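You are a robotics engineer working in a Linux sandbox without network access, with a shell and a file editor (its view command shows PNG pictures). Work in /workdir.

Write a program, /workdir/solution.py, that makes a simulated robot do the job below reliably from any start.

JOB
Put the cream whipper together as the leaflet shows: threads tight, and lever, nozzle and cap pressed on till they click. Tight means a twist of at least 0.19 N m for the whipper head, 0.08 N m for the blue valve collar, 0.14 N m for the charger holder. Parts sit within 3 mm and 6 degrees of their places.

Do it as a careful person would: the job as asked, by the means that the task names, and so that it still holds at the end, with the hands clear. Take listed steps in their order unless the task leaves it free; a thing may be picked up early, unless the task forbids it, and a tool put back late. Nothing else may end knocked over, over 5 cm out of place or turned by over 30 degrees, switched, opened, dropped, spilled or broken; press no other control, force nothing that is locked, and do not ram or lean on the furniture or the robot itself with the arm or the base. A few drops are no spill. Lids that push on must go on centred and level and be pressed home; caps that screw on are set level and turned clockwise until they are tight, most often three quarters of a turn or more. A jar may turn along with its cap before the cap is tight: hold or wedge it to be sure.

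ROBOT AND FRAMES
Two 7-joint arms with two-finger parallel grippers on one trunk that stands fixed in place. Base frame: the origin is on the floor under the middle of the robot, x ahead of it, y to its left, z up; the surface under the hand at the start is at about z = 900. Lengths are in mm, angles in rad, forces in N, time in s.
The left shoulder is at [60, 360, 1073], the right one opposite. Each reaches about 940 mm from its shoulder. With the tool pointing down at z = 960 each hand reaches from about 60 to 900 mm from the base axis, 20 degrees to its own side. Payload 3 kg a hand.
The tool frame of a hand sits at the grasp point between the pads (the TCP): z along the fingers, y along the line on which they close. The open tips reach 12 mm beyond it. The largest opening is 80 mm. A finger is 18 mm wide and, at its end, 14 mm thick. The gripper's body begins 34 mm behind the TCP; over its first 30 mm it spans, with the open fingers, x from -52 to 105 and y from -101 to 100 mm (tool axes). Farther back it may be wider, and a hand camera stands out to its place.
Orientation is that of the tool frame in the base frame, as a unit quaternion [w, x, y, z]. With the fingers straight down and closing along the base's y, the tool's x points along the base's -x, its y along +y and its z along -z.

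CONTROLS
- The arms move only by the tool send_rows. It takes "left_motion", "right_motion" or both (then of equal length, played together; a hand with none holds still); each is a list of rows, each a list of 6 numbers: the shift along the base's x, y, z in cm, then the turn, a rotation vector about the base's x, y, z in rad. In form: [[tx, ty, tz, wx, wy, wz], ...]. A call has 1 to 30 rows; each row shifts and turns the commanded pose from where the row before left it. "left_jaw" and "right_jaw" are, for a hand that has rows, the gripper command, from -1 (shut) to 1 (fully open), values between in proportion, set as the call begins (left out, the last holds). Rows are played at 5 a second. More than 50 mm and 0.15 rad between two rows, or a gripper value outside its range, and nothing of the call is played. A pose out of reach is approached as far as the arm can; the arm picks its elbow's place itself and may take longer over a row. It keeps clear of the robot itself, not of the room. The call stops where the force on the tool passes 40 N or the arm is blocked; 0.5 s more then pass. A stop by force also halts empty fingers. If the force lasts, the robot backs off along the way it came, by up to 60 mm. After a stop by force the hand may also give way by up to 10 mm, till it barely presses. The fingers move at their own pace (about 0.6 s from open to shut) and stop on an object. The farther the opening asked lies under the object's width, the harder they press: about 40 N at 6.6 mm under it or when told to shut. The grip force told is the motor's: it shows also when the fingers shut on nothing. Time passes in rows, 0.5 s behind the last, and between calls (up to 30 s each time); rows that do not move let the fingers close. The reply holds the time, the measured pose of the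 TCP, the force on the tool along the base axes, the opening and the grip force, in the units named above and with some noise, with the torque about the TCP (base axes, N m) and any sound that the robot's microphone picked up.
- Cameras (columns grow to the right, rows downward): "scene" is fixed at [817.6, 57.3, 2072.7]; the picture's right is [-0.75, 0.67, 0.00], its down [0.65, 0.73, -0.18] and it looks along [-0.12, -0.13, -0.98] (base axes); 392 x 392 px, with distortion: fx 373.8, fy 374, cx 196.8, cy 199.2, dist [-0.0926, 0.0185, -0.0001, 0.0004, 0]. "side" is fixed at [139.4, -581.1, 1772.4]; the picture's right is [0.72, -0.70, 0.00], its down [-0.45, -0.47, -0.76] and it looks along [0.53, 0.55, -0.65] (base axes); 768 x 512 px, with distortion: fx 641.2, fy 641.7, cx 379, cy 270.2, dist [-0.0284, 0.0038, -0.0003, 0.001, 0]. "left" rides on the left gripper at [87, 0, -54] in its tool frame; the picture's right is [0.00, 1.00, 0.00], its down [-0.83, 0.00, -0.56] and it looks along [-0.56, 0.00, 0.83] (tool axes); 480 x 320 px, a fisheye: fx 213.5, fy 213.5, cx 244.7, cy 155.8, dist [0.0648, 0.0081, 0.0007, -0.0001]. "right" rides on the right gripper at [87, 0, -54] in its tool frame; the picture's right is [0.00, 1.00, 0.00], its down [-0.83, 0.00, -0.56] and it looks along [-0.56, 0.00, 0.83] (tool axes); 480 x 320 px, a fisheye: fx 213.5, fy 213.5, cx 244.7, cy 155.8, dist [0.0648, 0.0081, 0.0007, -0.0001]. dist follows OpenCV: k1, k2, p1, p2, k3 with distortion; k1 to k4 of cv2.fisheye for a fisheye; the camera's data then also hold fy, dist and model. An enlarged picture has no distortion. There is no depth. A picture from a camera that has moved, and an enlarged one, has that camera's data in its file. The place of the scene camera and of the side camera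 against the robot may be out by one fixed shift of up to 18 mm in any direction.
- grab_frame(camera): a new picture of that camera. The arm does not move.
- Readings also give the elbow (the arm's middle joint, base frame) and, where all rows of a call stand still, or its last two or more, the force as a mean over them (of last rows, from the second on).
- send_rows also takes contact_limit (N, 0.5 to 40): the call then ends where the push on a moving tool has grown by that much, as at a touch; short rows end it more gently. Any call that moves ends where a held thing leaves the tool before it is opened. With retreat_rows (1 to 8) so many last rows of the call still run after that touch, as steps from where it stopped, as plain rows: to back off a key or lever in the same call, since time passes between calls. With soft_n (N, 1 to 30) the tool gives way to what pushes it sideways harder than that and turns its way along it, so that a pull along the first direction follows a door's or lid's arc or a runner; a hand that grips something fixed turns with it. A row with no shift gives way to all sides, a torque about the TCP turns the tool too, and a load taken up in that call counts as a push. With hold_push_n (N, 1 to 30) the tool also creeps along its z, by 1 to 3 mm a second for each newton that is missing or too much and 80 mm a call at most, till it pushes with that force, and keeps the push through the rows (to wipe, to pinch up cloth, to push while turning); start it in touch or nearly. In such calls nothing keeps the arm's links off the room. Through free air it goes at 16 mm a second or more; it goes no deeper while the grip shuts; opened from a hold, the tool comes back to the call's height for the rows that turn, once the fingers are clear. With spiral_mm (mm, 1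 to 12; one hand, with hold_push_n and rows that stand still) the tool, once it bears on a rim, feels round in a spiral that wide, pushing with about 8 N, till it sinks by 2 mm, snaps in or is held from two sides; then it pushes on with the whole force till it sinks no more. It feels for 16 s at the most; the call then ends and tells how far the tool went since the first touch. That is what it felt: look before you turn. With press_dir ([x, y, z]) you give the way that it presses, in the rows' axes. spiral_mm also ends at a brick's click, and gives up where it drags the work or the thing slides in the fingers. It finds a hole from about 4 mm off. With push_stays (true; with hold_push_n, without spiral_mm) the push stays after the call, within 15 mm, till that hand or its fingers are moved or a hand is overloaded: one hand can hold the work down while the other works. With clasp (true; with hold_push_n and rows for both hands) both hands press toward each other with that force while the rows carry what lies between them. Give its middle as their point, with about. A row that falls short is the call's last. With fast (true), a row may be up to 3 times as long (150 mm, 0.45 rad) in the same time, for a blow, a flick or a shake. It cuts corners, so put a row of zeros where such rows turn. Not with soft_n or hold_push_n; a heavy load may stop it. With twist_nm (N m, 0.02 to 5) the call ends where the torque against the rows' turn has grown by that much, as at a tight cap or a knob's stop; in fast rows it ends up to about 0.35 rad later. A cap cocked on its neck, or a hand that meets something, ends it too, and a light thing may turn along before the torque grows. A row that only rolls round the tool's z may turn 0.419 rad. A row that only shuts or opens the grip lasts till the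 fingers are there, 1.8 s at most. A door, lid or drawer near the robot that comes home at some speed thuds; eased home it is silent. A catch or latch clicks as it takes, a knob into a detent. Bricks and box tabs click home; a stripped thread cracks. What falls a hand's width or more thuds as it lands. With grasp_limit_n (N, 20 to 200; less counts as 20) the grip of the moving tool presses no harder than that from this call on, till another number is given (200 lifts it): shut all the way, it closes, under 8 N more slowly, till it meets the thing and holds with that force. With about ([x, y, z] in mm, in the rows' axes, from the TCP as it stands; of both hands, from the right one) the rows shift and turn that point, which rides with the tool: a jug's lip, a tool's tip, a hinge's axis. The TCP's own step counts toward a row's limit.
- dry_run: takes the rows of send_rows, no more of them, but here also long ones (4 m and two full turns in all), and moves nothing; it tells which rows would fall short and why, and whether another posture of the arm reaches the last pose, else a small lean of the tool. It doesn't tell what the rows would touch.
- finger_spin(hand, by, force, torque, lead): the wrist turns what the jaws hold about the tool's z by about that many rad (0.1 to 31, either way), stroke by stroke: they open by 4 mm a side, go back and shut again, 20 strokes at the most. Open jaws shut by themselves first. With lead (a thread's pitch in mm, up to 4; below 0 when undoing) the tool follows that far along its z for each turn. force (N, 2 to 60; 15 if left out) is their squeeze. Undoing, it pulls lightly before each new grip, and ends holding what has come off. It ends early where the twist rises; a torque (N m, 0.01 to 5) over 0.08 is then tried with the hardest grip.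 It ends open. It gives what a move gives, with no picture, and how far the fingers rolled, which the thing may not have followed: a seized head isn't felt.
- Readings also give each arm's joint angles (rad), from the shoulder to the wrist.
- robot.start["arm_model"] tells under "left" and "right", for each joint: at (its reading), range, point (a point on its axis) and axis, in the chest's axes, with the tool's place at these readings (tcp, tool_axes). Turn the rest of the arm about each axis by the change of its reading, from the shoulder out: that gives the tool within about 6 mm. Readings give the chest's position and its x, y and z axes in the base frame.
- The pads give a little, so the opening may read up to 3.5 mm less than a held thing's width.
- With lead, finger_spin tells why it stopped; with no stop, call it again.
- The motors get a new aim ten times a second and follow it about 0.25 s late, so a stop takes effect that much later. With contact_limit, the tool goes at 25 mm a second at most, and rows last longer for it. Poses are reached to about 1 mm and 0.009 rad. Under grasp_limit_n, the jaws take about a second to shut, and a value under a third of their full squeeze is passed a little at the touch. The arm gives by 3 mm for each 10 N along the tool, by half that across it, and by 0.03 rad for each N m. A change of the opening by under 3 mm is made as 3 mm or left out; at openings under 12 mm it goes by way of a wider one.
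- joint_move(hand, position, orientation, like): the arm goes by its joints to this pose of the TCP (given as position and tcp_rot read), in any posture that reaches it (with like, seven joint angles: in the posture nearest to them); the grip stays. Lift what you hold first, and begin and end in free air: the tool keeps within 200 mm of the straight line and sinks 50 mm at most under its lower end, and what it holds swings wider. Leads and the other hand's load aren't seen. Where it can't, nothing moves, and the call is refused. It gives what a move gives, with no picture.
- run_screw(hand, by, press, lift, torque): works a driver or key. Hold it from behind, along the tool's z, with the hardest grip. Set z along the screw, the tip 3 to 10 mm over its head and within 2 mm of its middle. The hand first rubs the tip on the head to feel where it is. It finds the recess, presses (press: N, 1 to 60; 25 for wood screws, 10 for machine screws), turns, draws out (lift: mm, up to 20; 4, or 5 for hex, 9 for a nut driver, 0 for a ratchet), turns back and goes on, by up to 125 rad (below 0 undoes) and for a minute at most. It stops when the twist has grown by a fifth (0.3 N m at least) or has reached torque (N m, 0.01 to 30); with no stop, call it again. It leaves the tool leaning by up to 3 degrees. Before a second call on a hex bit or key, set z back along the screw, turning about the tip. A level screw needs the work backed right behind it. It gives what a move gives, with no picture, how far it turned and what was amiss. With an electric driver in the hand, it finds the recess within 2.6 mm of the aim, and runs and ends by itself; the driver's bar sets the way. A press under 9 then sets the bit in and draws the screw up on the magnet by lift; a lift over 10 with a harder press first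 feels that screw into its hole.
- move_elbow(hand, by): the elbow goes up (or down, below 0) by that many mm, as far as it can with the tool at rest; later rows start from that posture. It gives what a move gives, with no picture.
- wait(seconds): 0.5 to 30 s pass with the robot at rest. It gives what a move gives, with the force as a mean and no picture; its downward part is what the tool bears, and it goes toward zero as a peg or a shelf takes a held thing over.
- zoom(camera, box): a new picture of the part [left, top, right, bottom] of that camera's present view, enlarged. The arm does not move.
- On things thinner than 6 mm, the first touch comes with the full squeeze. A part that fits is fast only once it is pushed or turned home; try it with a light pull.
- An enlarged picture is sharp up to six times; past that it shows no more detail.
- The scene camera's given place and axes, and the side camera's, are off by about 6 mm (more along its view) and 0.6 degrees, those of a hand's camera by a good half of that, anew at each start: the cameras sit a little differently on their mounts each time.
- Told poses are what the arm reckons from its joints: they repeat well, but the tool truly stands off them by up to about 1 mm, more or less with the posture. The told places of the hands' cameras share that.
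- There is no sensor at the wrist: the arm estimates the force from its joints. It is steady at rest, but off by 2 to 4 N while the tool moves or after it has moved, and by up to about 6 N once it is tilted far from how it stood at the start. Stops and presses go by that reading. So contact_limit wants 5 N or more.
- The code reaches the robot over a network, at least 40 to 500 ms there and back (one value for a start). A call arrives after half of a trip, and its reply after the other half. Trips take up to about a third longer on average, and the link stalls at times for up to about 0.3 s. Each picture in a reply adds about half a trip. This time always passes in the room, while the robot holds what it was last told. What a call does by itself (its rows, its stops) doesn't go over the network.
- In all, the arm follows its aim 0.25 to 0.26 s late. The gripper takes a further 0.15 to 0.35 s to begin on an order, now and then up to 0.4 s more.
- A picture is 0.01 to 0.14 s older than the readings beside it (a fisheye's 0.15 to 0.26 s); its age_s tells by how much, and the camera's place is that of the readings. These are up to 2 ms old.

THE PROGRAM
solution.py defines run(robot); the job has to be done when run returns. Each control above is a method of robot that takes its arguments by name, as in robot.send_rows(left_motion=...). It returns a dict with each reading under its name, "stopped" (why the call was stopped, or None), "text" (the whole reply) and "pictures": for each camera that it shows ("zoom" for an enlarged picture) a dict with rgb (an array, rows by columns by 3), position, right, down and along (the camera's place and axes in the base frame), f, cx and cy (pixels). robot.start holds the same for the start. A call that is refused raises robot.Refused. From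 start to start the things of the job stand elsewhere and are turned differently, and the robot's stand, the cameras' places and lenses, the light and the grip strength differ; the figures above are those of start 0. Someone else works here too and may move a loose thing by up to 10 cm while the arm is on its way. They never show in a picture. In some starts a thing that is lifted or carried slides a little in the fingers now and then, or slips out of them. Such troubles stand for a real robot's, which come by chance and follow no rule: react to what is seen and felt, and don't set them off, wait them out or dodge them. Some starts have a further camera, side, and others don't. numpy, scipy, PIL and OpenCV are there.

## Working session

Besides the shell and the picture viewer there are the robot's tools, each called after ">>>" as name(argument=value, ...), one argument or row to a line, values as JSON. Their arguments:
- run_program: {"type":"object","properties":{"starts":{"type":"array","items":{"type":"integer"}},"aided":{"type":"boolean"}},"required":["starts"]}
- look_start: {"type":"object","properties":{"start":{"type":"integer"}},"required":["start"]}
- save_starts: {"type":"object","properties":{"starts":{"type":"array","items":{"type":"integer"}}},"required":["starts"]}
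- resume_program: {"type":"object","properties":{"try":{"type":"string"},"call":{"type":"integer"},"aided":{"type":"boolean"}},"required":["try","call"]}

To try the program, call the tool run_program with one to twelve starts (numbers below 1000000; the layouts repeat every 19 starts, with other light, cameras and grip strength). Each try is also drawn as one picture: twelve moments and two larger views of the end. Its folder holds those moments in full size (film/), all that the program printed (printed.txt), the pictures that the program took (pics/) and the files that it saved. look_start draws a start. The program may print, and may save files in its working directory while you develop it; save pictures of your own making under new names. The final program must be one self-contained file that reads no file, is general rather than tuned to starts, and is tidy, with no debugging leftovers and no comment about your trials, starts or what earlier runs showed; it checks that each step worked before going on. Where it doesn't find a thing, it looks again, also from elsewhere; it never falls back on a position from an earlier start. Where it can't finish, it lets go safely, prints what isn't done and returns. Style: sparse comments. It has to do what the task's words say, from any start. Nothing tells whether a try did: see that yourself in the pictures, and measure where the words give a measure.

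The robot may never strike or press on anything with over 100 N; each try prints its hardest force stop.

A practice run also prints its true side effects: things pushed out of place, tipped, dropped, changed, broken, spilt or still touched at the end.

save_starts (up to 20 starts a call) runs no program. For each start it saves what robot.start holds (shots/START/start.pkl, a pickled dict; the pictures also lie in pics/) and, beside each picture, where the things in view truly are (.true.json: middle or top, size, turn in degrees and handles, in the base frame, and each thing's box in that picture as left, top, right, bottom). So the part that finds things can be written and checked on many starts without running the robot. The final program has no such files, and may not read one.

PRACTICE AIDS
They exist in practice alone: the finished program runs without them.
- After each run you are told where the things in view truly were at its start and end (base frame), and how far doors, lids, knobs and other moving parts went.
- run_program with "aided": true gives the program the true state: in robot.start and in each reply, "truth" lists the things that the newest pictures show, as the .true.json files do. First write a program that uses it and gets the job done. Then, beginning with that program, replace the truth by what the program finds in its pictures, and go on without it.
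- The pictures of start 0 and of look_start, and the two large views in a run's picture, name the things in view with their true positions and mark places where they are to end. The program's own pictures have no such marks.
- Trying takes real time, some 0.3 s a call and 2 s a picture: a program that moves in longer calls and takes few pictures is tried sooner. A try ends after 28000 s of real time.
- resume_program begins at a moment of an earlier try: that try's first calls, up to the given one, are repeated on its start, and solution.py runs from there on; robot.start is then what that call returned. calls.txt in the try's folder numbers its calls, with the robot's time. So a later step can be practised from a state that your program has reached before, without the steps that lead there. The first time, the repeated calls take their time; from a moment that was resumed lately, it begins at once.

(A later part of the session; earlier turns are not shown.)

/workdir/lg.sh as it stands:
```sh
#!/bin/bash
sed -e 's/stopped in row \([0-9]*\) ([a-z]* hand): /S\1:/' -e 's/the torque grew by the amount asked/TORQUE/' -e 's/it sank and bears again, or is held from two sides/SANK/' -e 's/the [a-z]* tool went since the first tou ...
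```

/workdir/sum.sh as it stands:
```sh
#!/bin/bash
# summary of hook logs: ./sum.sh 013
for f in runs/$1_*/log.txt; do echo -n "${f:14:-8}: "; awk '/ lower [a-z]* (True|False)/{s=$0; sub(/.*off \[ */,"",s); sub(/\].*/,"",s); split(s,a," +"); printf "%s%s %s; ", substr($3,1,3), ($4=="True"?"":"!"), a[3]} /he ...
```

>>> run_program(
  starts=[100,101,102,103,104,105,106,107,108,109,110,111],
  aided=true,
)

```text
start 100: the program ran to its end; ended at 721 s after 382 calls; force stops 0; side effects: none; picture: runs/020_start100/film.png
truly, at the start (base frame, mm): whipper bottle middle [710.0, -160.0, 1033.0], turned -90.0 degrees; red gasket middle [650.0, -10.0, 969.0], turned -90.0 degrees; brass valve middle [650.0, 110.0, 977.0], turned -90.0 degrees; cream charger middle [795.0, -310.0, 997.0], turned -90.0 degrees; whipper head middle [780.0, -5.0, 982.0], turned -90.0 degrees; blue valve collar middle [780.0, 120.0, 983.0], turned -90.0 degrees; blue lever middle [651.0, -300.0, 972.0], turned -90.0 degrees; charger holder middle [795.0, -400.0, 1000.0], turned -90.0 degrees; white nozzle middle [665.0, -400.0, 986.0], turned -90.0 degrees; red nozzle cap middle [725.0, -480.0, 972.0], turned -90.0 degrees
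truly, at the end (base frame, mm): whipper bottle middle [623.0, -62.0, 1033.0], turned -99.0 degrees; red gasket middle [623.0, -62.0, 1099.0], turned -99.0 degrees; brass valve middle [625.0, -77.0, 1125.0], turned 38.0 degrees; cream charger middle [622.0, -47.0, 1145.0], turned -128.0 degrees; whipper head middle [623.0, -62.0, 1106.0], turned 97.0 degrees; blue valve collar middle [625.0, -77.0, 1132.0], turned -83.0 degrees; blue lever middle [661.0, -58.0, 1121.0], turned 96.0 degrees; charger holder middle [621.0, -47.0, 1149.0], turned -84.0 degrees; white nozzle middle [625.0, -77.0, 1163.0], turned 6.0 degrees; red nozzle cap middle [625.0, -77.0, 1185.0], turned -158.0 degrees; silicone spatula middle [640.0, 520.0, 906.0], turned -90.0 degrees
truly, parts that move: kitchen scale tare button slides from 0 (shut) to 2 (open) mm: -0 at the start, -0 to -0 on the way, -0 at the end; dial turns from 0 (shut) to 355 (open) degrees: 0 at the start, 0 to 0 on the way, 0 at the end
gasket: in place (+0.1 mm)
head: tight at 0.93 N m (+0.5 mm)
valve: in place (+0.5 mm)
collar: tight at 0.36 N m (-0.0 mm)
lever: clicked on (-0.6 mm)
charger: in place (+0.5 mm)
holder: tight at 0.36 N m (-0.2 mm)
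nozzle: clicked on (-0.1 mm)
cap: clicked on (-0.2 mm)
The whipper is assembled.

start 101: the program ran to its end; ended at 404 s after 192 calls; force stops 0; side effects: none; picture: runs/020_start101/film.png
truly, at the start (base frame, mm): whipper bottle middle [660.0, -60.0, 1033.0], turned -90.0 degrees; red gasket middle [600.0, 90.0, 969.0], turned -90.0 degrees; brass valve middle [600.0, 210.0, 977.0], turned -90.0 degrees; cream charger middle [745.0, -210.0, 997.0], turned -90.0 degrees; whipper head middle [730.0, 95.0, 982.0], turned -90.0 degrees; blue valve collar middle [730.0, 220.0, 983.0], turned -90.0 degrees; blue lever middle [601.0, -200.0, 972.0], turned -90.0 degrees; charger holder middle [745.0, -300.0, 1000.0], turned -90.0 degrees; white nozzle middle [615.0, -300.0, 986.0], turned -90.0 degrees; red nozzle cap middle [675.0, -380.0, 972.0], turned -90.0 degrees; kitchen scale tare button middle [664.0, 365.0, 919.0], slid to -0.0 (shut 0.0, open 2.0); pastry board middle [685.0, -60.0, 938.0], turned -90.0 degrees
truly, at the end (base frame, mm): whipper bottle middle [624.0, -98.0, 1033.0], turned -57.0 degrees; red gasket middle [624.0, -98.0, 1099.0], turned -70.0 degrees; brass valve middle [600.0, 210.0, 977.0], turned -90.0 degrees; cream charger middle [745.0, -210.0, 997.0], turned -90.0 degrees; whipper head middle [624.0, -98.0, 1106.0], turned 112.0 degrees; blue valve collar middle [730.0, 220.0, 983.0], turned -90.0 degrees; blue lever middle [601.0, -200.0, 972.0], turned -90.0 degrees; charger holder middle [745.0, -300.0, 1000.0], turned -90.0 degrees; white nozzle middle [615.0, -300.0, 986.0], turned -90.0 degrees; red nozzle cap middle [675.0, -380.0, 972.0], turned -90.0 degrees; kitchen scale tare button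 middle [664.0, 365.0, 919.0], slid to -0.0 (shut 0.0, open 2.0); silicone spatula middle [590.0, 620.0, 906.0], turned -90.0 degrees
truly, parts that move: kitchen scale tare button slides from 0 (shut) to 2 (open) mm: -0 at the start, -0 to -0 on the way, -0 at the end; dial turns from 0 (shut) to 355 (open) degrees: 0 at the start, 0 to 0 on the way, 0 at the end
gasket: in place (+0.3 mm)
head: the twist is only 0.18 N m
Stopped: the head could not be found or fitted.
Not fitted: head, valve, collar, lever, charger, holder, nozzle, cap.

start 102: the program ran to its end; ended at 693 s after 353 calls; force stops 0; side effects: none; picture: runs/020_start102/film.png
truly, at the start (base frame, mm): whipper bottle middle [660.0, -60.0, 1033.0], turned -90.0 degrees; red gasket middle [600.0, 90.0, 969.0], turned -90.0 degrees; brass valve middle [600.0, 210.0, 977.0], turned -90.0 degrees; cream charger middle [745.0, -210.0, 997.0], turned -90.0 degrees; whipper head middle [730.0, 95.0, 982.0], turned -90.0 degrees; blue valve collar middle [730.0, 220.0, 983.0], turned -90.0 degrees; blue lever middle [601.0, -200.0, 972.0], turned -90.0 degrees; charger holder middle [745.0, -300.0, 1000.0], turned -90.0 degrees; white nozzle middle [615.0, -300.0, 986.0], turned -90.0 degrees; red nozzle cap middle [675.0, -380.0, 972.0], turned -90.0 degrees; kitchen scale tare button middle [664.0, 365.0, 919.0], slid to -0.0 (shut 0.0, open 2.0); pastry board middle [685.0, -60.0, 938.0], turned -90.0 degrees
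truly, at the end (base frame, mm): whipper bottle middle [583.0, -27.0, 1033.0], turned -101.0 degrees; red gasket middle [582.0, -27.0, 1099.0], turned -101.0 degrees; brass valve middle [581.0, -42.0, 1125.0], turned -84.0 degrees; cream charger middle [585.0, -12.0, 1145.0], turned -55.0 degrees; whipper head middle [583.0, -27.0, 1106.0], turned 81.0 degrees; blue valve collar middle [580.0, -42.0, 1132.0], turned -84.0 degrees; blue lever middle [621.0, -33.0, 1121.0], turned 80.0 degrees; charger holder middle [585.0, -12.0, 1149.0], turned -85.0 degrees; white nozzle middle [580.0, -42.0, 1163.0], turned -10.0 degrees; red nozzle cap middle [580.0, -42.0, 1185.0], turned -25.0 degrees; kitchen scale tare button middle [664.0, 365.0, 919.0], slid to -0.0 (shut 0.0, open 2.0); silicone spatula middle [590.0, 620.0, 906.0], turned -90.0 degrees
truly, parts that move: kitchen scale tare button slides from 0 (shut) to 2 (open) mm: -0 at the start, -0 to -0 on the way, -0 at the end; dial turns from 0 (shut) to 355 (open) degrees: 0 at the start, 0 to 0 on the way, 0 at the end
gasket: in place (+1.0 mm)
head: tight at 0.74 N m (+1.4 mm)
valve: in place (+0.9 mm)
collar: tight at 0.16 N m (+0.7 mm)
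lever: clicked on (-0.5 mm)
charger: in place (+0.6 mm)
holder: tight at 0.28 N m (-0.1 mm)
nozzle: clicked on (-0.0 mm)
cap: clicked on (-0.1 mm)
The whipper is assembled.

start 103: the program ran to its end; ended at 780 s after 361 calls; force stops 0; side effects: none; picture: runs/020_start103/film.png
truly, at the start (base frame, mm): whipper bottle middle [660.0, -160.0, 1033.0], turned -90.0 degrees; red gasket middle [600.0, -10.0, 969.0], turned -90.0 degrees; brass valve middle [600.0, 110.0, 977.0], turned -90.0 degrees; cream charger middle [745.0, -310.0, 997.0], turned -90.0 degrees; whipper head middle [730.0, -5.0, 982.0], turned -90.0 degrees; blue valve collar middle [730.0, 120.0, 983.0], turned -90.0 degrees; blue lever middle [601.0, -300.0, 972.0], turned -90.0 degrees; charger holder middle [745.0, -400.0, 1000.0], turned -90.0 degrees; white nozzle middle [615.0, -400.0, 986.0], turned -90.0 degrees; red nozzle cap middle [675.0, -480.0, 972.0], turned -90.0 degrees; kitchen scale tare button middle [664.0, 265.0, 919.0], slid to -0.0 (shut 0.0, open 2.0); pastry board middle [685.0, -160.0, 938.0], turned -90.0 degrees
truly, at the end (base frame, mm): whipper bottle middle [579.0, -77.0, 1033.0], turned -100.0 degrees; red gasket middle [579.0, -77.0, 1099.0], turned -97.0 degrees; brass valve middle [576.0, -92.0, 1125.0], turned -83.0 degrees; cream charger middle [580.0, -62.0, 1145.0], turned -54.0 degrees; whipper head middle [579.0, -77.0, 1106.0], turned 82.0 degrees; blue valve collar middle [576.0, -92.0, 1132.0], turned -83.0 degrees; blue lever middle [616.0, -83.0, 1121.0], turned 81.0 degrees; charger holder middle [581.0, -62.0, 1149.0], turned -84.0 degrees; white nozzle middle [576.0, -92.0, 1163.0], turned -10.0 degrees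; red nozzle cap middle [576.0, -92.0, 1185.0], turned -27.0 degrees; silicone spatula middle [590.0, 520.0, 906.0], turned -90.0 degrees; kitchen scale tare button middle [664.0, 265.0, 919.0], slid to -0.0 (shut 0.0, open 2.0)
truly, parts that move: kitchen scale tare button slides from 0 (shut) to 2 (open) mm: -0 at the start, -0 to -0 on the way, -0 at the end; dial turns from 0 (shut) to 355 (open) degrees: 0 at the start, 0 to 0 on the way, 0 at the end
gasket: in place (+0.3 mm)
head: tight at 0.44 N m (+0.5 mm)
valve: in place (+0.6 mm)
collar: tight at 0.20 N m (-0.0 mm)
lever: clicked on (-0.4 mm)
charger: in place (+0.5 mm)
holder: tight at 0.24 N m (-0.1 mm)
nozzle: clicked on (+0.3 mm)
cap: it is no longer where it was seen
cap: clicked on (+0.3 mm)
The whipper is assembled.

start 104: the program ran to its end; ended at 676 s after 368 calls; force stops 0; side effects: none; picture: runs/020_start104/film.png
truly, at the start (base frame, mm): whipper bottle middle [660.0, -60.0, 1033.0], turned -90.0 degrees; red gasket middle [600.0, 90.0, 969.0], turned -90.0 degrees; brass valve middle [600.0, 210.0, 977.0], turned -90.0 degrees; cream charger middle [745.0, -210.0, 997.0], turned -90.0 degrees; whipper head middle [730.0, 95.0, 982.0], turned -90.0 degrees; blue valve collar middle [730.0, 220.0, 983.0], turned -90.0 degrees; blue lever middle [601.0, -200.0, 972.0], turned -90.0 degrees; charger holder middle [745.0, -300.0, 1000.0], turned -90.0 degrees; white nozzle middle [615.0, -300.0, 986.0], turned -90.0 degrees; red nozzle cap middle [675.0, -380.0, 972.0], turned -90.0 degrees; kitchen scale tare button middle [664.0, 365.0, 919.0], slid to -0.0 (shut 0.0, open 2.0); pastry board middle [685.0, -60.0, 938.0], turned -90.0 degrees
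truly, at the end (base frame, mm): whipper bottle middle [579.0, -19.0, 1033.0], turned -104.0 degrees; red gasket middle [579.0, -19.0, 1099.0], turned -100.0 degrees; brass valve middle [576.0, -34.0, 1125.0], turned -89.0 degrees; cream charger middle [583.0, -5.0, 1145.0], turned -61.0 degrees; whipper head middle [579.0, -19.0, 1106.0], turned 75.0 degrees; blue valve collar middle [576.0, -34.0, 1132.0], turned -90.0 degrees; blue lever middle [616.0, -29.0, 1121.0], turned 75.0 degrees; charger holder middle [583.0, -5.0, 1149.0], turned -90.0 degrees; white nozzle middle [576.0, -34.0, 1163.0], turned -16.0 degrees; red nozzle cap middle [575.0, -34.0, 1185.0], turned -31.0 degrees; kitchen scale tare button middle [664.0, 365.0, 919.0], slid to -0.0 (shut 0.0, open 2.0); silicone spatula middle [590.0, 620.0, 906.0], turned -90.0 degrees
truly, parts that move: kitchen scale tare button slides from 0 (shut) to 2 (open) mm: -0 at the start, -0 to -0 on the way, -0 at the end; dial turns from 0 (shut) to 355 (open) degrees: 0 at the start, 0 to 0 on the way, 0 at the end
gasket: in place (+0.1 mm)
head: tight at 0.48 N m (+0.8 mm)
valve: in place (+0.7 mm)
collar: tight at 0.17 N m (-0.2 mm)
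lever: clicked on (-0.8 mm)
charger: in place (+0.3 mm)
holder: tight at 0.23 N m (-0.5 mm)
nozzle: clicked on (-0.0 mm)
cap: clicked on (-0.3 mm)
The whipper is assembled.

start 105: the program ran to its end; ended at 735 s after 380 calls; force stops 0; side effects: none; picture: runs/020_start105/film.png
truly, at the start (base frame, mm): whipper bottle middle [710.0, -10.0, 1033.0], turned -90.0 degrees; red gasket middle [650.0, 140.0, 969.0], turned -90.0 degrees; brass valve middle [650.0, 260.0, 977.0], turned -90.0 degrees; cream charger middle [795.0, -160.0, 997.0], turned -90.0 degrees; whipper head middle [780.0, 145.0, 982.0], turned -90.0 degrees; blue valve collar middle [780.0, 270.0, 983.0], turned -90.0 degrees; blue lever middle [651.0, -150.0, 972.0], turned -90.0 degrees; charger holder middle [795.0, -250.0, 1000.0], turned -90.0 degrees; white nozzle middle [665.0, -250.0, 986.0], turned -90.0 degrees; red nozzle cap middle [725.0, -330.0, 972.0], turned -90.0 degrees; pastry board middle [735.0, -10.0, 938.0], turned -90.0 degrees
truly, at the end (base frame, mm): whipper bottle middle [623.0, -59.0, 1033.0], turned -99.0 degrees; red gasket middle [623.0, -59.0, 1099.0], turned -98.0 degrees; brass valve middle [620.0, -74.0, 1125.0], turned -88.0 degrees; cream charger middle [627.0, -44.0, 1145.0], turned -59.0 degrees; whipper head middle [623.0, -59.0, 1106.0], turned 77.0 degrees; blue valve collar middle [619.0, -74.0, 1132.0], turned -88.0 degrees; blue lever middle [660.0, -69.0, 1121.0], turned 75.0 degrees; charger holder middle [626.0, -45.0, 1149.0], turned -89.0 degrees; white nozzle middle [619.0, -74.0, 1163.0], turned -15.0 degrees; red nozzle cap middle [619.0, -74.0, 1185.0], turned -29.0 degrees; kitchen scale tare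 button middle [714.0, 415.0, 919.0], slid to -0.0 (shut 0.0, open 2.0)
truly, parts that move: kitchen scale tare button slides from 0 (shut) to 2 (open) mm: -0 at the start, -0 to -0 on the way, -0 at the end; dial turns from 0 (shut) to 355 (open) degrees: 0 at the start, 0 to 0 on the way, 0 at the end
gasket: it is no longer where it was seen
gasket: in place (+0.3 mm)
head: tight at 0.69 N m (+0.6 mm)
valve: in place (+0.5 mm)
collar: tight at 0.29 N m (-0.2 mm)
lever: clicked on (-1.1 mm)
charger: in place (+0.0 mm)
holder: tight at 0.25 N m (-0.6 mm)
nozzle: clicked on (+0.1 mm)
cap: clicked on (-0.6 mm)
The whipper is assembled.

start 106: the program ran to its end; ended at 720 s after 363 calls; force stops 0; side effects: none; picture: runs/020_start106/film.png
truly, at the start (base frame, mm): whipper bottle middle [660.0, -60.0, 1033.0], turned -90.0 degrees; red gasket middle [600.0, 90.0, 969.0], turned -90.0 degrees; brass valve middle [600.0, 210.0, 977.0], turned -90.0 degrees; cream charger middle [745.0, -210.0, 997.0], turned -90.0 degrees; whipper head middle [730.0, 95.0, 982.0], turned -90.0 degrees; blue valve collar middle [730.0, 220.0, 983.0], turned -90.0 degrees; blue lever middle [601.0, -200.0, 972.0], turned -90.0 degrees; charger holder middle [745.0, -300.0, 1000.0], turned -90.0 degrees; white nozzle middle [615.0, -300.0, 986.0], turned -90.0 degrees; red nozzle cap middle [675.0, -380.0, 972.0], turned -90.0 degrees; pastry board middle [685.0, -60.0, 938.0], turned -90.0 degrees
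truly, at the end (base frame, mm): whipper bottle middle [575.0, -21.0, 1033.0], turned -99.0 degrees; red gasket middle [575.0, -22.0, 1099.0], turned -99.0 degrees; brass valve middle [572.0, -36.0, 1125.0], turned -85.0 degrees; cream charger middle [578.0, -7.0, 1145.0], turned -42.0 degrees; whipper head middle [575.0, -21.0, 1106.0], turned 80.0 degrees; blue valve collar middle [572.0, -36.0, 1132.0], turned -85.0 degrees; blue lever middle [613.0, -28.0, 1121.0], turned 79.0 degrees; charger holder middle [578.0, -6.0, 1149.0], turned -87.0 degrees; white nozzle middle [572.0, -36.0, 1163.0], turned 63.0 degrees; red nozzle cap middle [572.0, -37.0, 1185.0], turned -26.0 degrees; kitchen scale tare button middle [664.0, 365.0, 919.0], slid to -0.0 (shut 0.0, open 2.0); silicone spatula middle [590.0, 620.0, 906.0], turned -90.0 degrees
truly, parts that move: kitchen scale tare button slides from 0 (shut) to 2 (open) mm: -0 at the start, -0 to -0 on the way, -0 at the end; dial turns from 0 (shut) to 355 (open) degrees: 0 at the start, 0 to 0 on the way, 0 at the end
gasket: in place (+0.9 mm)
head: tight at 0.73 N m (+1.4 mm)
valve: in place (+1.0 mm)
collar: tight at 0.36 N m (+0.6 mm)
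lever: clicked on (-0.5 mm)
charger: in place (+0.5 mm)
holder: tight at 0.41 N m (-0.1 mm)
nozzle: it slipped out of the fingers
nozzle: clicked on (-0.1 mm)
cap: clicked on (+0.4 mm)
The whipper is assembled.

start 107: the program ran to its end; ended at 864 s after 378 calls; force stops 0; side effects: none; picture: runs/020_start107/film.png
truly, at the start (base frame, mm): whipper bottle middle [660.0, -10.0, 1033.0], turned -90.0 degrees; red gasket middle [600.0, 140.0, 969.0], turned -90.0 degrees; brass valve middle [600.0, 260.0, 977.0], turned -90.0 degrees; cream charger middle [745.0, -160.0, 997.0], turned -90.0 degrees; whipper head middle [730.0, 145.0, 982.0], turned -90.0 degrees; blue valve collar middle [730.0, 270.0, 983.0], turned -90.0 degrees; blue lever middle [601.0, -150.0, 972.0], turned -90.0 degrees; charger holder middle [745.0, -250.0, 1000.0], turned -90.0 degrees; white nozzle middle [615.0, -250.0, 986.0], turned -90.0 degrees; red nozzle cap middle [675.0, -330.0, 972.0], turned -90.0 degrees; pastry board middle [685.0, -10.0, 938.0], turned -90.0 degrees
truly, at the end (base frame, mm): whipper bottle middle [579.0, 11.0, 1033.0], turned -99.0 degrees; red gasket middle [579.0, 11.0, 1099.0], turned -99.0 degrees; cream charger middle [581.0, 26.0, 1145.0], turned -141.0 degrees; whipper head middle [579.0, 11.0, 1106.0], turned 82.0 degrees; blue valve collar middle [577.0, -4.0, 1132.0], turned -84.0 degrees; blue lever middle [617.0, 6.0, 1121.0], turned 82.0 degrees; charger holder middle [581.0, 26.0, 1149.0], turned -83.0 degrees; white nozzle middle [577.0, -4.0, 1163.0], turned -8.0 degrees; red nozzle cap middle [577.0, -4.0, 1185.0], turned -23.0 degrees; kitchen scale tare button middle [664.0, 415.0, 919.0],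 slid to -0.0 (shut 0.0, open 2.0)
truly, parts that move: kitchen scale tare button slides from 0 (shut) to 2 (open) mm: -0 at the start, -0 to -0 on the way, -0 at the end; dial turns from 0 (shut) to 355 (open) degrees: 0 at the start, 0 to 0 on the way, 0 at the end
gasket: in place (+0.2 mm)
head: tight at 0.83 N m (+0.7 mm)
valve: in place (+0.5 mm)
collar: tight at 0.36 N m (-0.0 mm)
lever: clicked on (-0.6 mm)
charger: it slipped out of the fingers
charger: in place (+0.4 mm)
holder: tight at 0.29 N m (-0.3 mm)
nozzle: clicked on (-0.0 mm)
cap: clicked on (-0.0 mm)
The whipper is assembled.

start 108: the program ran to its end; ended at 787 s after 371 calls; force stops 0; side effects: none; picture: runs/020_start108/film.png
truly, at the start (base frame, mm): whipper bottle middle [710.0, -160.0, 1033.0], turned -90.0 degrees; red gasket middle [650.0, -10.0, 969.0], turned -90.0 degrees; brass valve middle [650.0, 110.0, 977.0], turned -90.0 degrees; cream charger middle [795.0, -310.0, 997.0], turned -90.0 degrees; whipper head middle [780.0, -5.0, 982.0], turned -90.0 degrees; blue valve collar middle [780.0, 120.0, 983.0], turned -90.0 degrees; blue lever middle [651.0, -300.0, 972.0], turned -90.0 degrees; charger holder middle [795.0, -400.0, 1000.0], turned -90.0 degrees; white nozzle middle [665.0, -400.0, 986.0], turned -90.0 degrees; red nozzle cap middle [725.0, -480.0, 972.0], turned -90.0 degrees; kitchen scale tare button middle [714.0, 265.0, 919.0], slid to -0.0 (shut 0.0, open 2.0)
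truly, at the end (base frame, mm): whipper bottle middle [623.0, -58.0, 1033.0], turned -99.0 degrees; red gasket middle [624.0, -58.0, 1099.0], turned -114.0 degrees; brass valve middle [625.0, -73.0, 1125.0], turned 38.0 degrees; cream charger middle [621.0, -43.0, 1145.0], turned -83.0 degrees; whipper head middle [623.0, -58.0, 1106.0], turned 97.0 degrees; blue valve collar middle [625.0, -74.0, 1132.0], turned -98.0 degrees; blue lever middle [661.0, -53.0, 1121.0], turned 98.0 degrees; charger holder middle [621.0, -43.0, 1149.0], turned -83.0 degrees; white nozzle middle [625.0, -74.0, 1163.0], turned 7.0 degrees; red nozzle cap middle [625.0, -74.0, 1185.0], turned -157.0 degrees; silicone spatula middle [640.0, 520.0, 906.0], turned -90.0 degrees
truly, parts that move: kitchen scale tare button slides from 0 (shut) to 2 (open) mm: -0 at the start, -0 to -0 on the way, -0 at the end; dial turns from 0 (shut) to 355 (open) degrees: 0 at the start, 0 to 0 on the way, 0 at the end
gasket: in place (-0.4 mm)
head: tight at 0.83 N m (+0.1 mm)
valve: in place (-0.1 mm)
collar: tight at 0.26 N m (-0.7 mm)
lever: clicked on (-0.2 mm)
charger: in place (+1.0 mm)
holder: tight at 0.28 N m (+0.4 mm)
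nozzle: clicked on (+0.3 mm)
cap: clicked on (+0.4 mm)
The whipper is assembled.

start 109: the program ran to its end; ended at 690 s after 358 calls; force stops 0; side effects: none; picture: runs/020_start109/film.png
truly, at the start (base frame, mm): whipper bottle middle [710.0, -160.0, 1033.0], turned -90.0 degrees; red gasket middle [650.0, -10.0, 969.0], turned -90.0 degrees; brass valve middle [650.0, 110.0, 977.0], turned -90.0 degrees; cream charger middle [795.0, -310.0, 997.0], turned -90.0 degrees; whipper head middle [780.0, -5.0, 982.0], turned -90.0 degrees; blue valve collar middle [780.0, 120.0, 983.0], turned -90.0 degrees; blue lever middle [651.0, -300.0, 972.0], turned -90.0 degrees; charger holder middle [795.0, -400.0, 1000.0], turned -90.0 degrees; white nozzle middle [665.0, -400.0, 986.0], turned -90.0 degrees; red nozzle cap middle [725.0, -480.0, 972.0], turned -90.0 degrees
truly, at the end (base frame, mm): whipper bottle middle [612.0, -44.0, 1033.0], turned -100.0 degrees; red gasket middle [612.0, -44.0, 1099.0], turned -100.0 degrees; brass valve middle [610.0, -59.0, 1125.0], turned -85.0 degrees; cream charger middle [615.0, -29.0, 1145.0], turned -56.0 degrees; whipper head middle [612.0, -44.0, 1106.0], turned 79.0 degrees; blue valve collar middle [610.0, -60.0, 1132.0], turned -85.0 degrees; blue lever middle [650.0, -51.0, 1120.0], turned 79.0 degrees; charger holder middle [615.0, -30.0, 1149.0], turned -86.0 degrees; white nozzle middle [610.0, -60.0, 1163.0], turned -11.0 degrees; red nozzle cap middle [610.0, -60.0, 1185.0], turned -26.0 degrees; silicone spatula middle [640.0, 520.0, 906.0], turned -90.0 degrees
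truly, parts that move: kitchen scale tare button slides from 0 (shut) to 2 (open) mm: -0 at the start, -0 to -0 on the way, -0 at the end; dial turns from 0 (shut) to 355 (open) degrees: 0 at the start, 0 to 0 on the way, 0 at the end
gasket: in place (+0.6 mm)
head: tight at 0.80 N m (+1.0 mm)
valve: in place (+0.7 mm)
collar: tight at 0.45 N m (+0.2 mm)
lever: clicked on (+0.1 mm)
charger: in place (-0.2 mm)
holder: tight at 0.47 N m (-0.8 mm)
nozzle: clicked on (-0.4 mm)
cap: clicked on (-0.4 mm)
The whipper is assembled.

start 110: the program ran to its end; ended at 687 s after 357 calls; force stops 0; side effects: none; picture: runs/020_start110/film.png
truly, at the start (base frame, mm): whipper bottle middle [660.0, -60.0, 1033.0], turned -90.0 degrees; red gasket middle [600.0, 90.0, 969.0], turned -90.0 degrees; brass valve middle [600.0, 210.0, 977.0], turned -90.0 degrees; cream charger middle [745.0, -210.0, 997.0], turned -90.0 degrees; whipper head middle [730.0, 95.0, 982.0], turned -90.0 degrees; blue valve collar middle [730.0, 220.0, 983.0], turned -90.0 degrees; blue lever middle [601.0, -200.0, 972.0], turned -90.0 degrees; charger holder middle [745.0, -300.0, 1000.0], turned -90.0 degrees; white nozzle middle [615.0, -300.0, 986.0], turned -90.0 degrees; red nozzle cap middle [675.0, -380.0, 972.0], turned -90.0 degrees; pastry board middle [685.0, -60.0, 938.0], turned -90.0 degrees
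truly, at the end (base frame, mm): whipper bottle middle [579.0, -22.0, 1033.0], turned -100.0 degrees; red gasket middle [579.0, -22.0, 1099.0], turned -98.0 degrees; brass valve middle [577.0, -37.0, 1125.0], turned -83.0 degrees; cream charger middle [581.0, -6.0, 1145.0], turned -84.0 degrees; whipper head middle [579.0, -22.0, 1106.0], turned 83.0 degrees; blue valve collar middle [577.0, -37.0, 1132.0], turned -82.0 degrees; blue lever middle [617.0, -27.0, 1121.0], turned 81.0 degrees; charger holder middle [581.0, -7.0, 1149.0], turned -84.0 degrees; white nozzle middle [577.0, -37.0, 1163.0], turned -10.0 degrees; red nozzle cap middle [577.0, -37.0, 1185.0], turned -24.0 degrees; kitchen scale tare button middle [664.0, 365.0, 919.0], slid to -0.0 (shut 0.0, open 2.0); silicone spatula middle [590.0, 620.0, 906.0], turned -90.0 degrees
truly, parts that move: kitchen scale tare button slides from 0 (shut) to 2 (open) mm: -0 at the start, -0 to -0 on the way, -0 at the end; dial turns from 0 (shut) to 355 (open) degrees: 0 at the start, 0 to 0 on the way, 0 at the end
gasket: in place (-0.1 mm)
head: tight at 0.46 N m (+0.4 mm)
valve: in place (+0.3 mm)
collar: tight at 0.20 N m (-0.2 mm)
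lever: it is no longer where it was seen
lever: clicked on (-1.0 mm)
charger: in place (+0.0 mm)
holder: tight at 0.21 N m (-0.7 mm)
nozzle: clicked on (-0.4 mm)
cap: clicked on (-0.5 mm)
The whipper is assembled.

start 111: the program ran to its end; ended at 899 s after 458 calls; force stops 0; side effects: none; picture: runs/020_start111/film.png
truly, at the start (base frame, mm): whipper bottle middle [660.0, -10.0, 1033.0], turned -90.0 degrees; red gasket middle [600.0, 140.0, 969.0], turned -90.0 degrees; brass valve middle [600.0, 260.0, 977.0], turned -90.0 degrees; cream charger middle [745.0, -160.0, 997.0], turned -90.0 degrees; whipper head middle [730.0, 145.0, 982.0], turned -90.0 degrees; blue valve collar middle [730.0, 270.0, 983.0], turned -90.0 degrees; blue lever middle [601.0, -150.0, 972.0], turned -90.0 degrees; charger holder middle [745.0, -250.0, 1000.0], turned -90.0 degrees; white nozzle middle [615.0, -250.0, 986.0], turned -90.0 degrees; red nozzle cap middle [675.0, -330.0, 972.0], turned -90.0 degrees
truly, at the end (base frame, mm): whipper bottle middle [577.0, 7.0, 1033.0], turned -99.0 degrees; red gasket middle [577.0, 7.0, 1099.0], turned -99.0 degrees; brass valve middle [575.0, -8.0, 1125.0], turned -85.0 degrees; cream charger middle [580.0, 22.0, 1145.0], turned -45.0 degrees; whipper head middle [577.0, 7.0, 1106.0], turned 80.0 degrees; blue valve collar middle [575.0, -8.0, 1132.0], turned -84.0 degrees; blue lever middle [615.0, 0.0, 1121.0], turned 79.0 degrees; charger holder middle [580.0, 22.0, 1149.0], turned -86.0 degrees; white nozzle middle [575.0, -8.0, 1163.0], turned -11.0 degrees; red nozzle cap middle [574.0, -8.0, 1185.0], turned -26.0 degrees; kitchen scale tare button middle [664.0, 415.0, 919.0],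 slid to -0.0 (shut 0.0, open 2.0)
truly, parts that move: kitchen scale tare button slides from 0 (shut) to 2 (open) mm: -0 at the start, -0 to -0 on the way, -0 at the end; dial turns from 0 (shut) to 355 (open) degrees: 0 at the start, 0 to 0 on the way, 0 at the end
gasket: in place (+0.1 mm)
head: tight at 0.66 N m (+0.5 mm)
valve: in place (+0.4 mm)
collar: tight at 0.37 N m (-0.2 mm)
lever: it does not go onto its seat
lever: it slipped out of the fingers
lever: clicked on (-1.0 mm)
charger: it slipped out of the fingers
charger: it slipped out of the fingers
charger: it slipped out of the fingers
charger: it is no longer where it was seen
charger: in place (-0.0 mm)
holder: tight at 0.24 N m (-0.7 mm)
nozzle: clicked on (-0.2 mm)
cap: clicked on (-0.7 mm)
The whipper is assembled.
```

```bash
cd /workdir; ./sum.sh 020; sed -n '/hold /,/Stopped/p' runs/020_start101/log.txt | ./lg.sh | cut -c1-200 | grep -v " scan "; grep -E "found bottle|inspect" runs/020_start101/log.txt | head -3 | cut -c1-150
```

```text
100: gas 4.7; hea 7.7; val 0.3; col 4.2; lev 0.2; (snap 18.4) cha 0.2; hol 4.4; noz 5.5; (snap 10.6) cap 0.5; (snap 11.1) 
101: gas 5.; hea 7.9; 
102: gas 5.; hea 7.8; val 0.4; col 4.4; lev -0.1; (snap 15.2) cha 0.4; hol 4.4; noz 5.5; (snap 10.9) cap 0.8; (snap 11.1) 
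103: gas 4.4; hea 7.9; val 0.2; col 4.5; lev 0.3; (snap 13.4) cha 0.3; hol 4.5; noz 4.9; (snap 8.7) (snap -3.7) cap -0.3; 
104: gas 4.3; hea 8.2; val 0.5; col 4.7; lev 0.2; (snap 17.9) cha 0.5; hol 4.5; noz 5.4; (snap 13.2) cap 0.8; (snap 9.9) 
105: gas 5.1; hea 9.4; val 0.2; col 4.5; lev 0.4; (snap 12.1) cha 0.6; hol 4.4; noz 5.; (snap 11.1) cap 1.3; (snap 10.1) 
106: gas 6.4; hea 9.2; val 0.1; col 4.2; lev 0.2; (snap 17.3) cha 0.7; hol 4.3; noz 5.7; (snap 12.4) cap 1.; (snap 11.4) 
107: gas 5.; hea 8.; val 0.2; col 4.5; lev 0.4; (snap 16.2) cha 0.8; hol 4.5; noz 4.9; (snap 9.3) cap 0.9; (snap 11.8) 
108: gas 4.5; hea 8.1; val 0.2; col 4.3; lev 0.2; (snap 17.5) cha 0.2; hol 4.4; noz 5.5; (snap 11.9) cap 0.9; (snap 10.) 
109: gas 4.8; hea 8.; val 0.2; col 4.3; lev 0.4; (snap 13.3) cha 0.5; hol 4.; noz 5.2; (snap 9.9) cap 0.8; (snap 9.2) 
110: gas 4.; hea 8.; val 0.2; col 4.1; lev 0.2; (snap 12.8) cha 0.3; hol 4.7; noz 5.1; (snap 7.7) cap 0.6; (snap 9.8) 
111: gas 4.5; hea 8.4; val 0.2; col 4.3; (spiral) lev! 12.3; (spiral) lev! 11.7; (spiral) lev! 10.3; lev 0.2; (snap 15.7) cha 0.5; hol 4.6; noz 5.7; (snap 9.4) cap 1.2; (snap 8.3) 
  54.8 hold right q0.56 [ 658.7  -59.8 1019.2] | bottle 660,-60,964 y0 t0
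  61.5 PLAN gasket left yaw 0 lean 0 bottle [573. -79.] | bottle 588,-79,964 y13 t0
  70.3 inspect left q0.65 err [ 0.3  0.8 -0. ] cam [ 1.9  4.6  3.   0.1 -0.3 -0.3]
  81 gripped gasket q1.00 skew 0 err [ 0.6 -0.4 -0.2] o 27.8 2.6
  86.2 hover gasket yaw 0 lean 0 q0.66 whipper err [-0.   0.9 -0. ] held q0.20 [-0.1  0.  15.1] err [ 0.6  0.2 -0.6]
  93.2     lower/go [ 587.9  -77.9 1114.1] F [0.2 0.8 2.2] o 27.8 3.2 | gasket 587,-78,1098 y0 t3
  93.2 lower gasket True off [-0.   0.2  5. ] | gasket 587,-78,1098 y0 t3
 103.9 probe gasket 0.3 | gasket 588,-78,1094 y0 t0 | bottle 588,-79,964 y13 t0
 103.9 PRINT gasket: in place (+0.3 mm)
 111.3 inspect left q0.50 err [ 0.   0.8 -0. ] cam [ 1.5  4.6  2.8  0.  -0.3 -0.2]
 111.3 PLAN head left yaw 0 lean 0 bottle [588.  -78.2] | bottle 588,-79,964 y13 t0
 123.7 gripped head q0.77 skew 0 err [ 0.2 -0.1 -0.1] dyaw 0.1 o 57.5 34.1
 129.2 hover head yaw 2 lean 0 q0.63 whipper err [ 0.  -0.4 -0. ] held q0.63 [ 0.8  0.  20.5] err [-0.2  0.3  0.5] dyaw -0.1
 137.2     lower/go [ 588.9  -78.4 1115.4] F [-1.6  0.3  1. ] o 57.5 33.6 | head 588,-79,1095 y2 t0
 137.2 lower head True off [ 0.1 -0.1  7.9] | head 588,-79,1095 y2 t0
 189.8     screw/roll [ 587.7  -79.1 1114.8] F [1.4 2.5 0. ] o 65.3 0 | head 614,-78,1087 y190 t0 S4:the held thing left the tool; the commanded pose is now the measured one
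 197.7    twist 0.18 F 25 | head 618,-73,1087 y183 t0 | bottle 617,-73,964 y13 t0
 201.1    twist -0.01 F 25 | head 620,-79,1087 y190 t0 | bottle 620,-79,964 y21 t0
 204.3    twist 0.17 F 27 | head 617,-88,1087 y207 t0 | bottle 617,-88,964 y37 t0
 207.7    twist 0.11 F 26 | head 616,-95,1087 y207 t1 | bottle 616,-94,964 y38 t1
 211    twist 0.14 F 25 | head 626,-104,1087 y204 t3 | bottle 625,-101,964 y34 t3
 211 PRINT head: the twist is only 0.18 N m
 211 trouble [ 587.8  -78.9 1114.7] | head 626,-104,1087 y204 t3
 214 cleared | head 624,-98,1087 y202 t0
 236.3 on_seat head q0.15 err [-21.9  19.6   0.2] dyaw 50 tilt 15/true 0
 404.1 PRINT Stopped: the head could not be found or fitted.
  12.9   found bottle q0.74 err [-2.3 -0.7  0. ]
  34.6 inspect right q0.67 err [0.1 0.  0. ] cam [ 1.5  1.8  1.3 -0.1 -0.1 -0.2]
  70.3 inspect left q0.65 err [ 0.3  0.8 -0. ] cam [ 1.9  4.6  3.   0.1 -0.3 -0.3]
```

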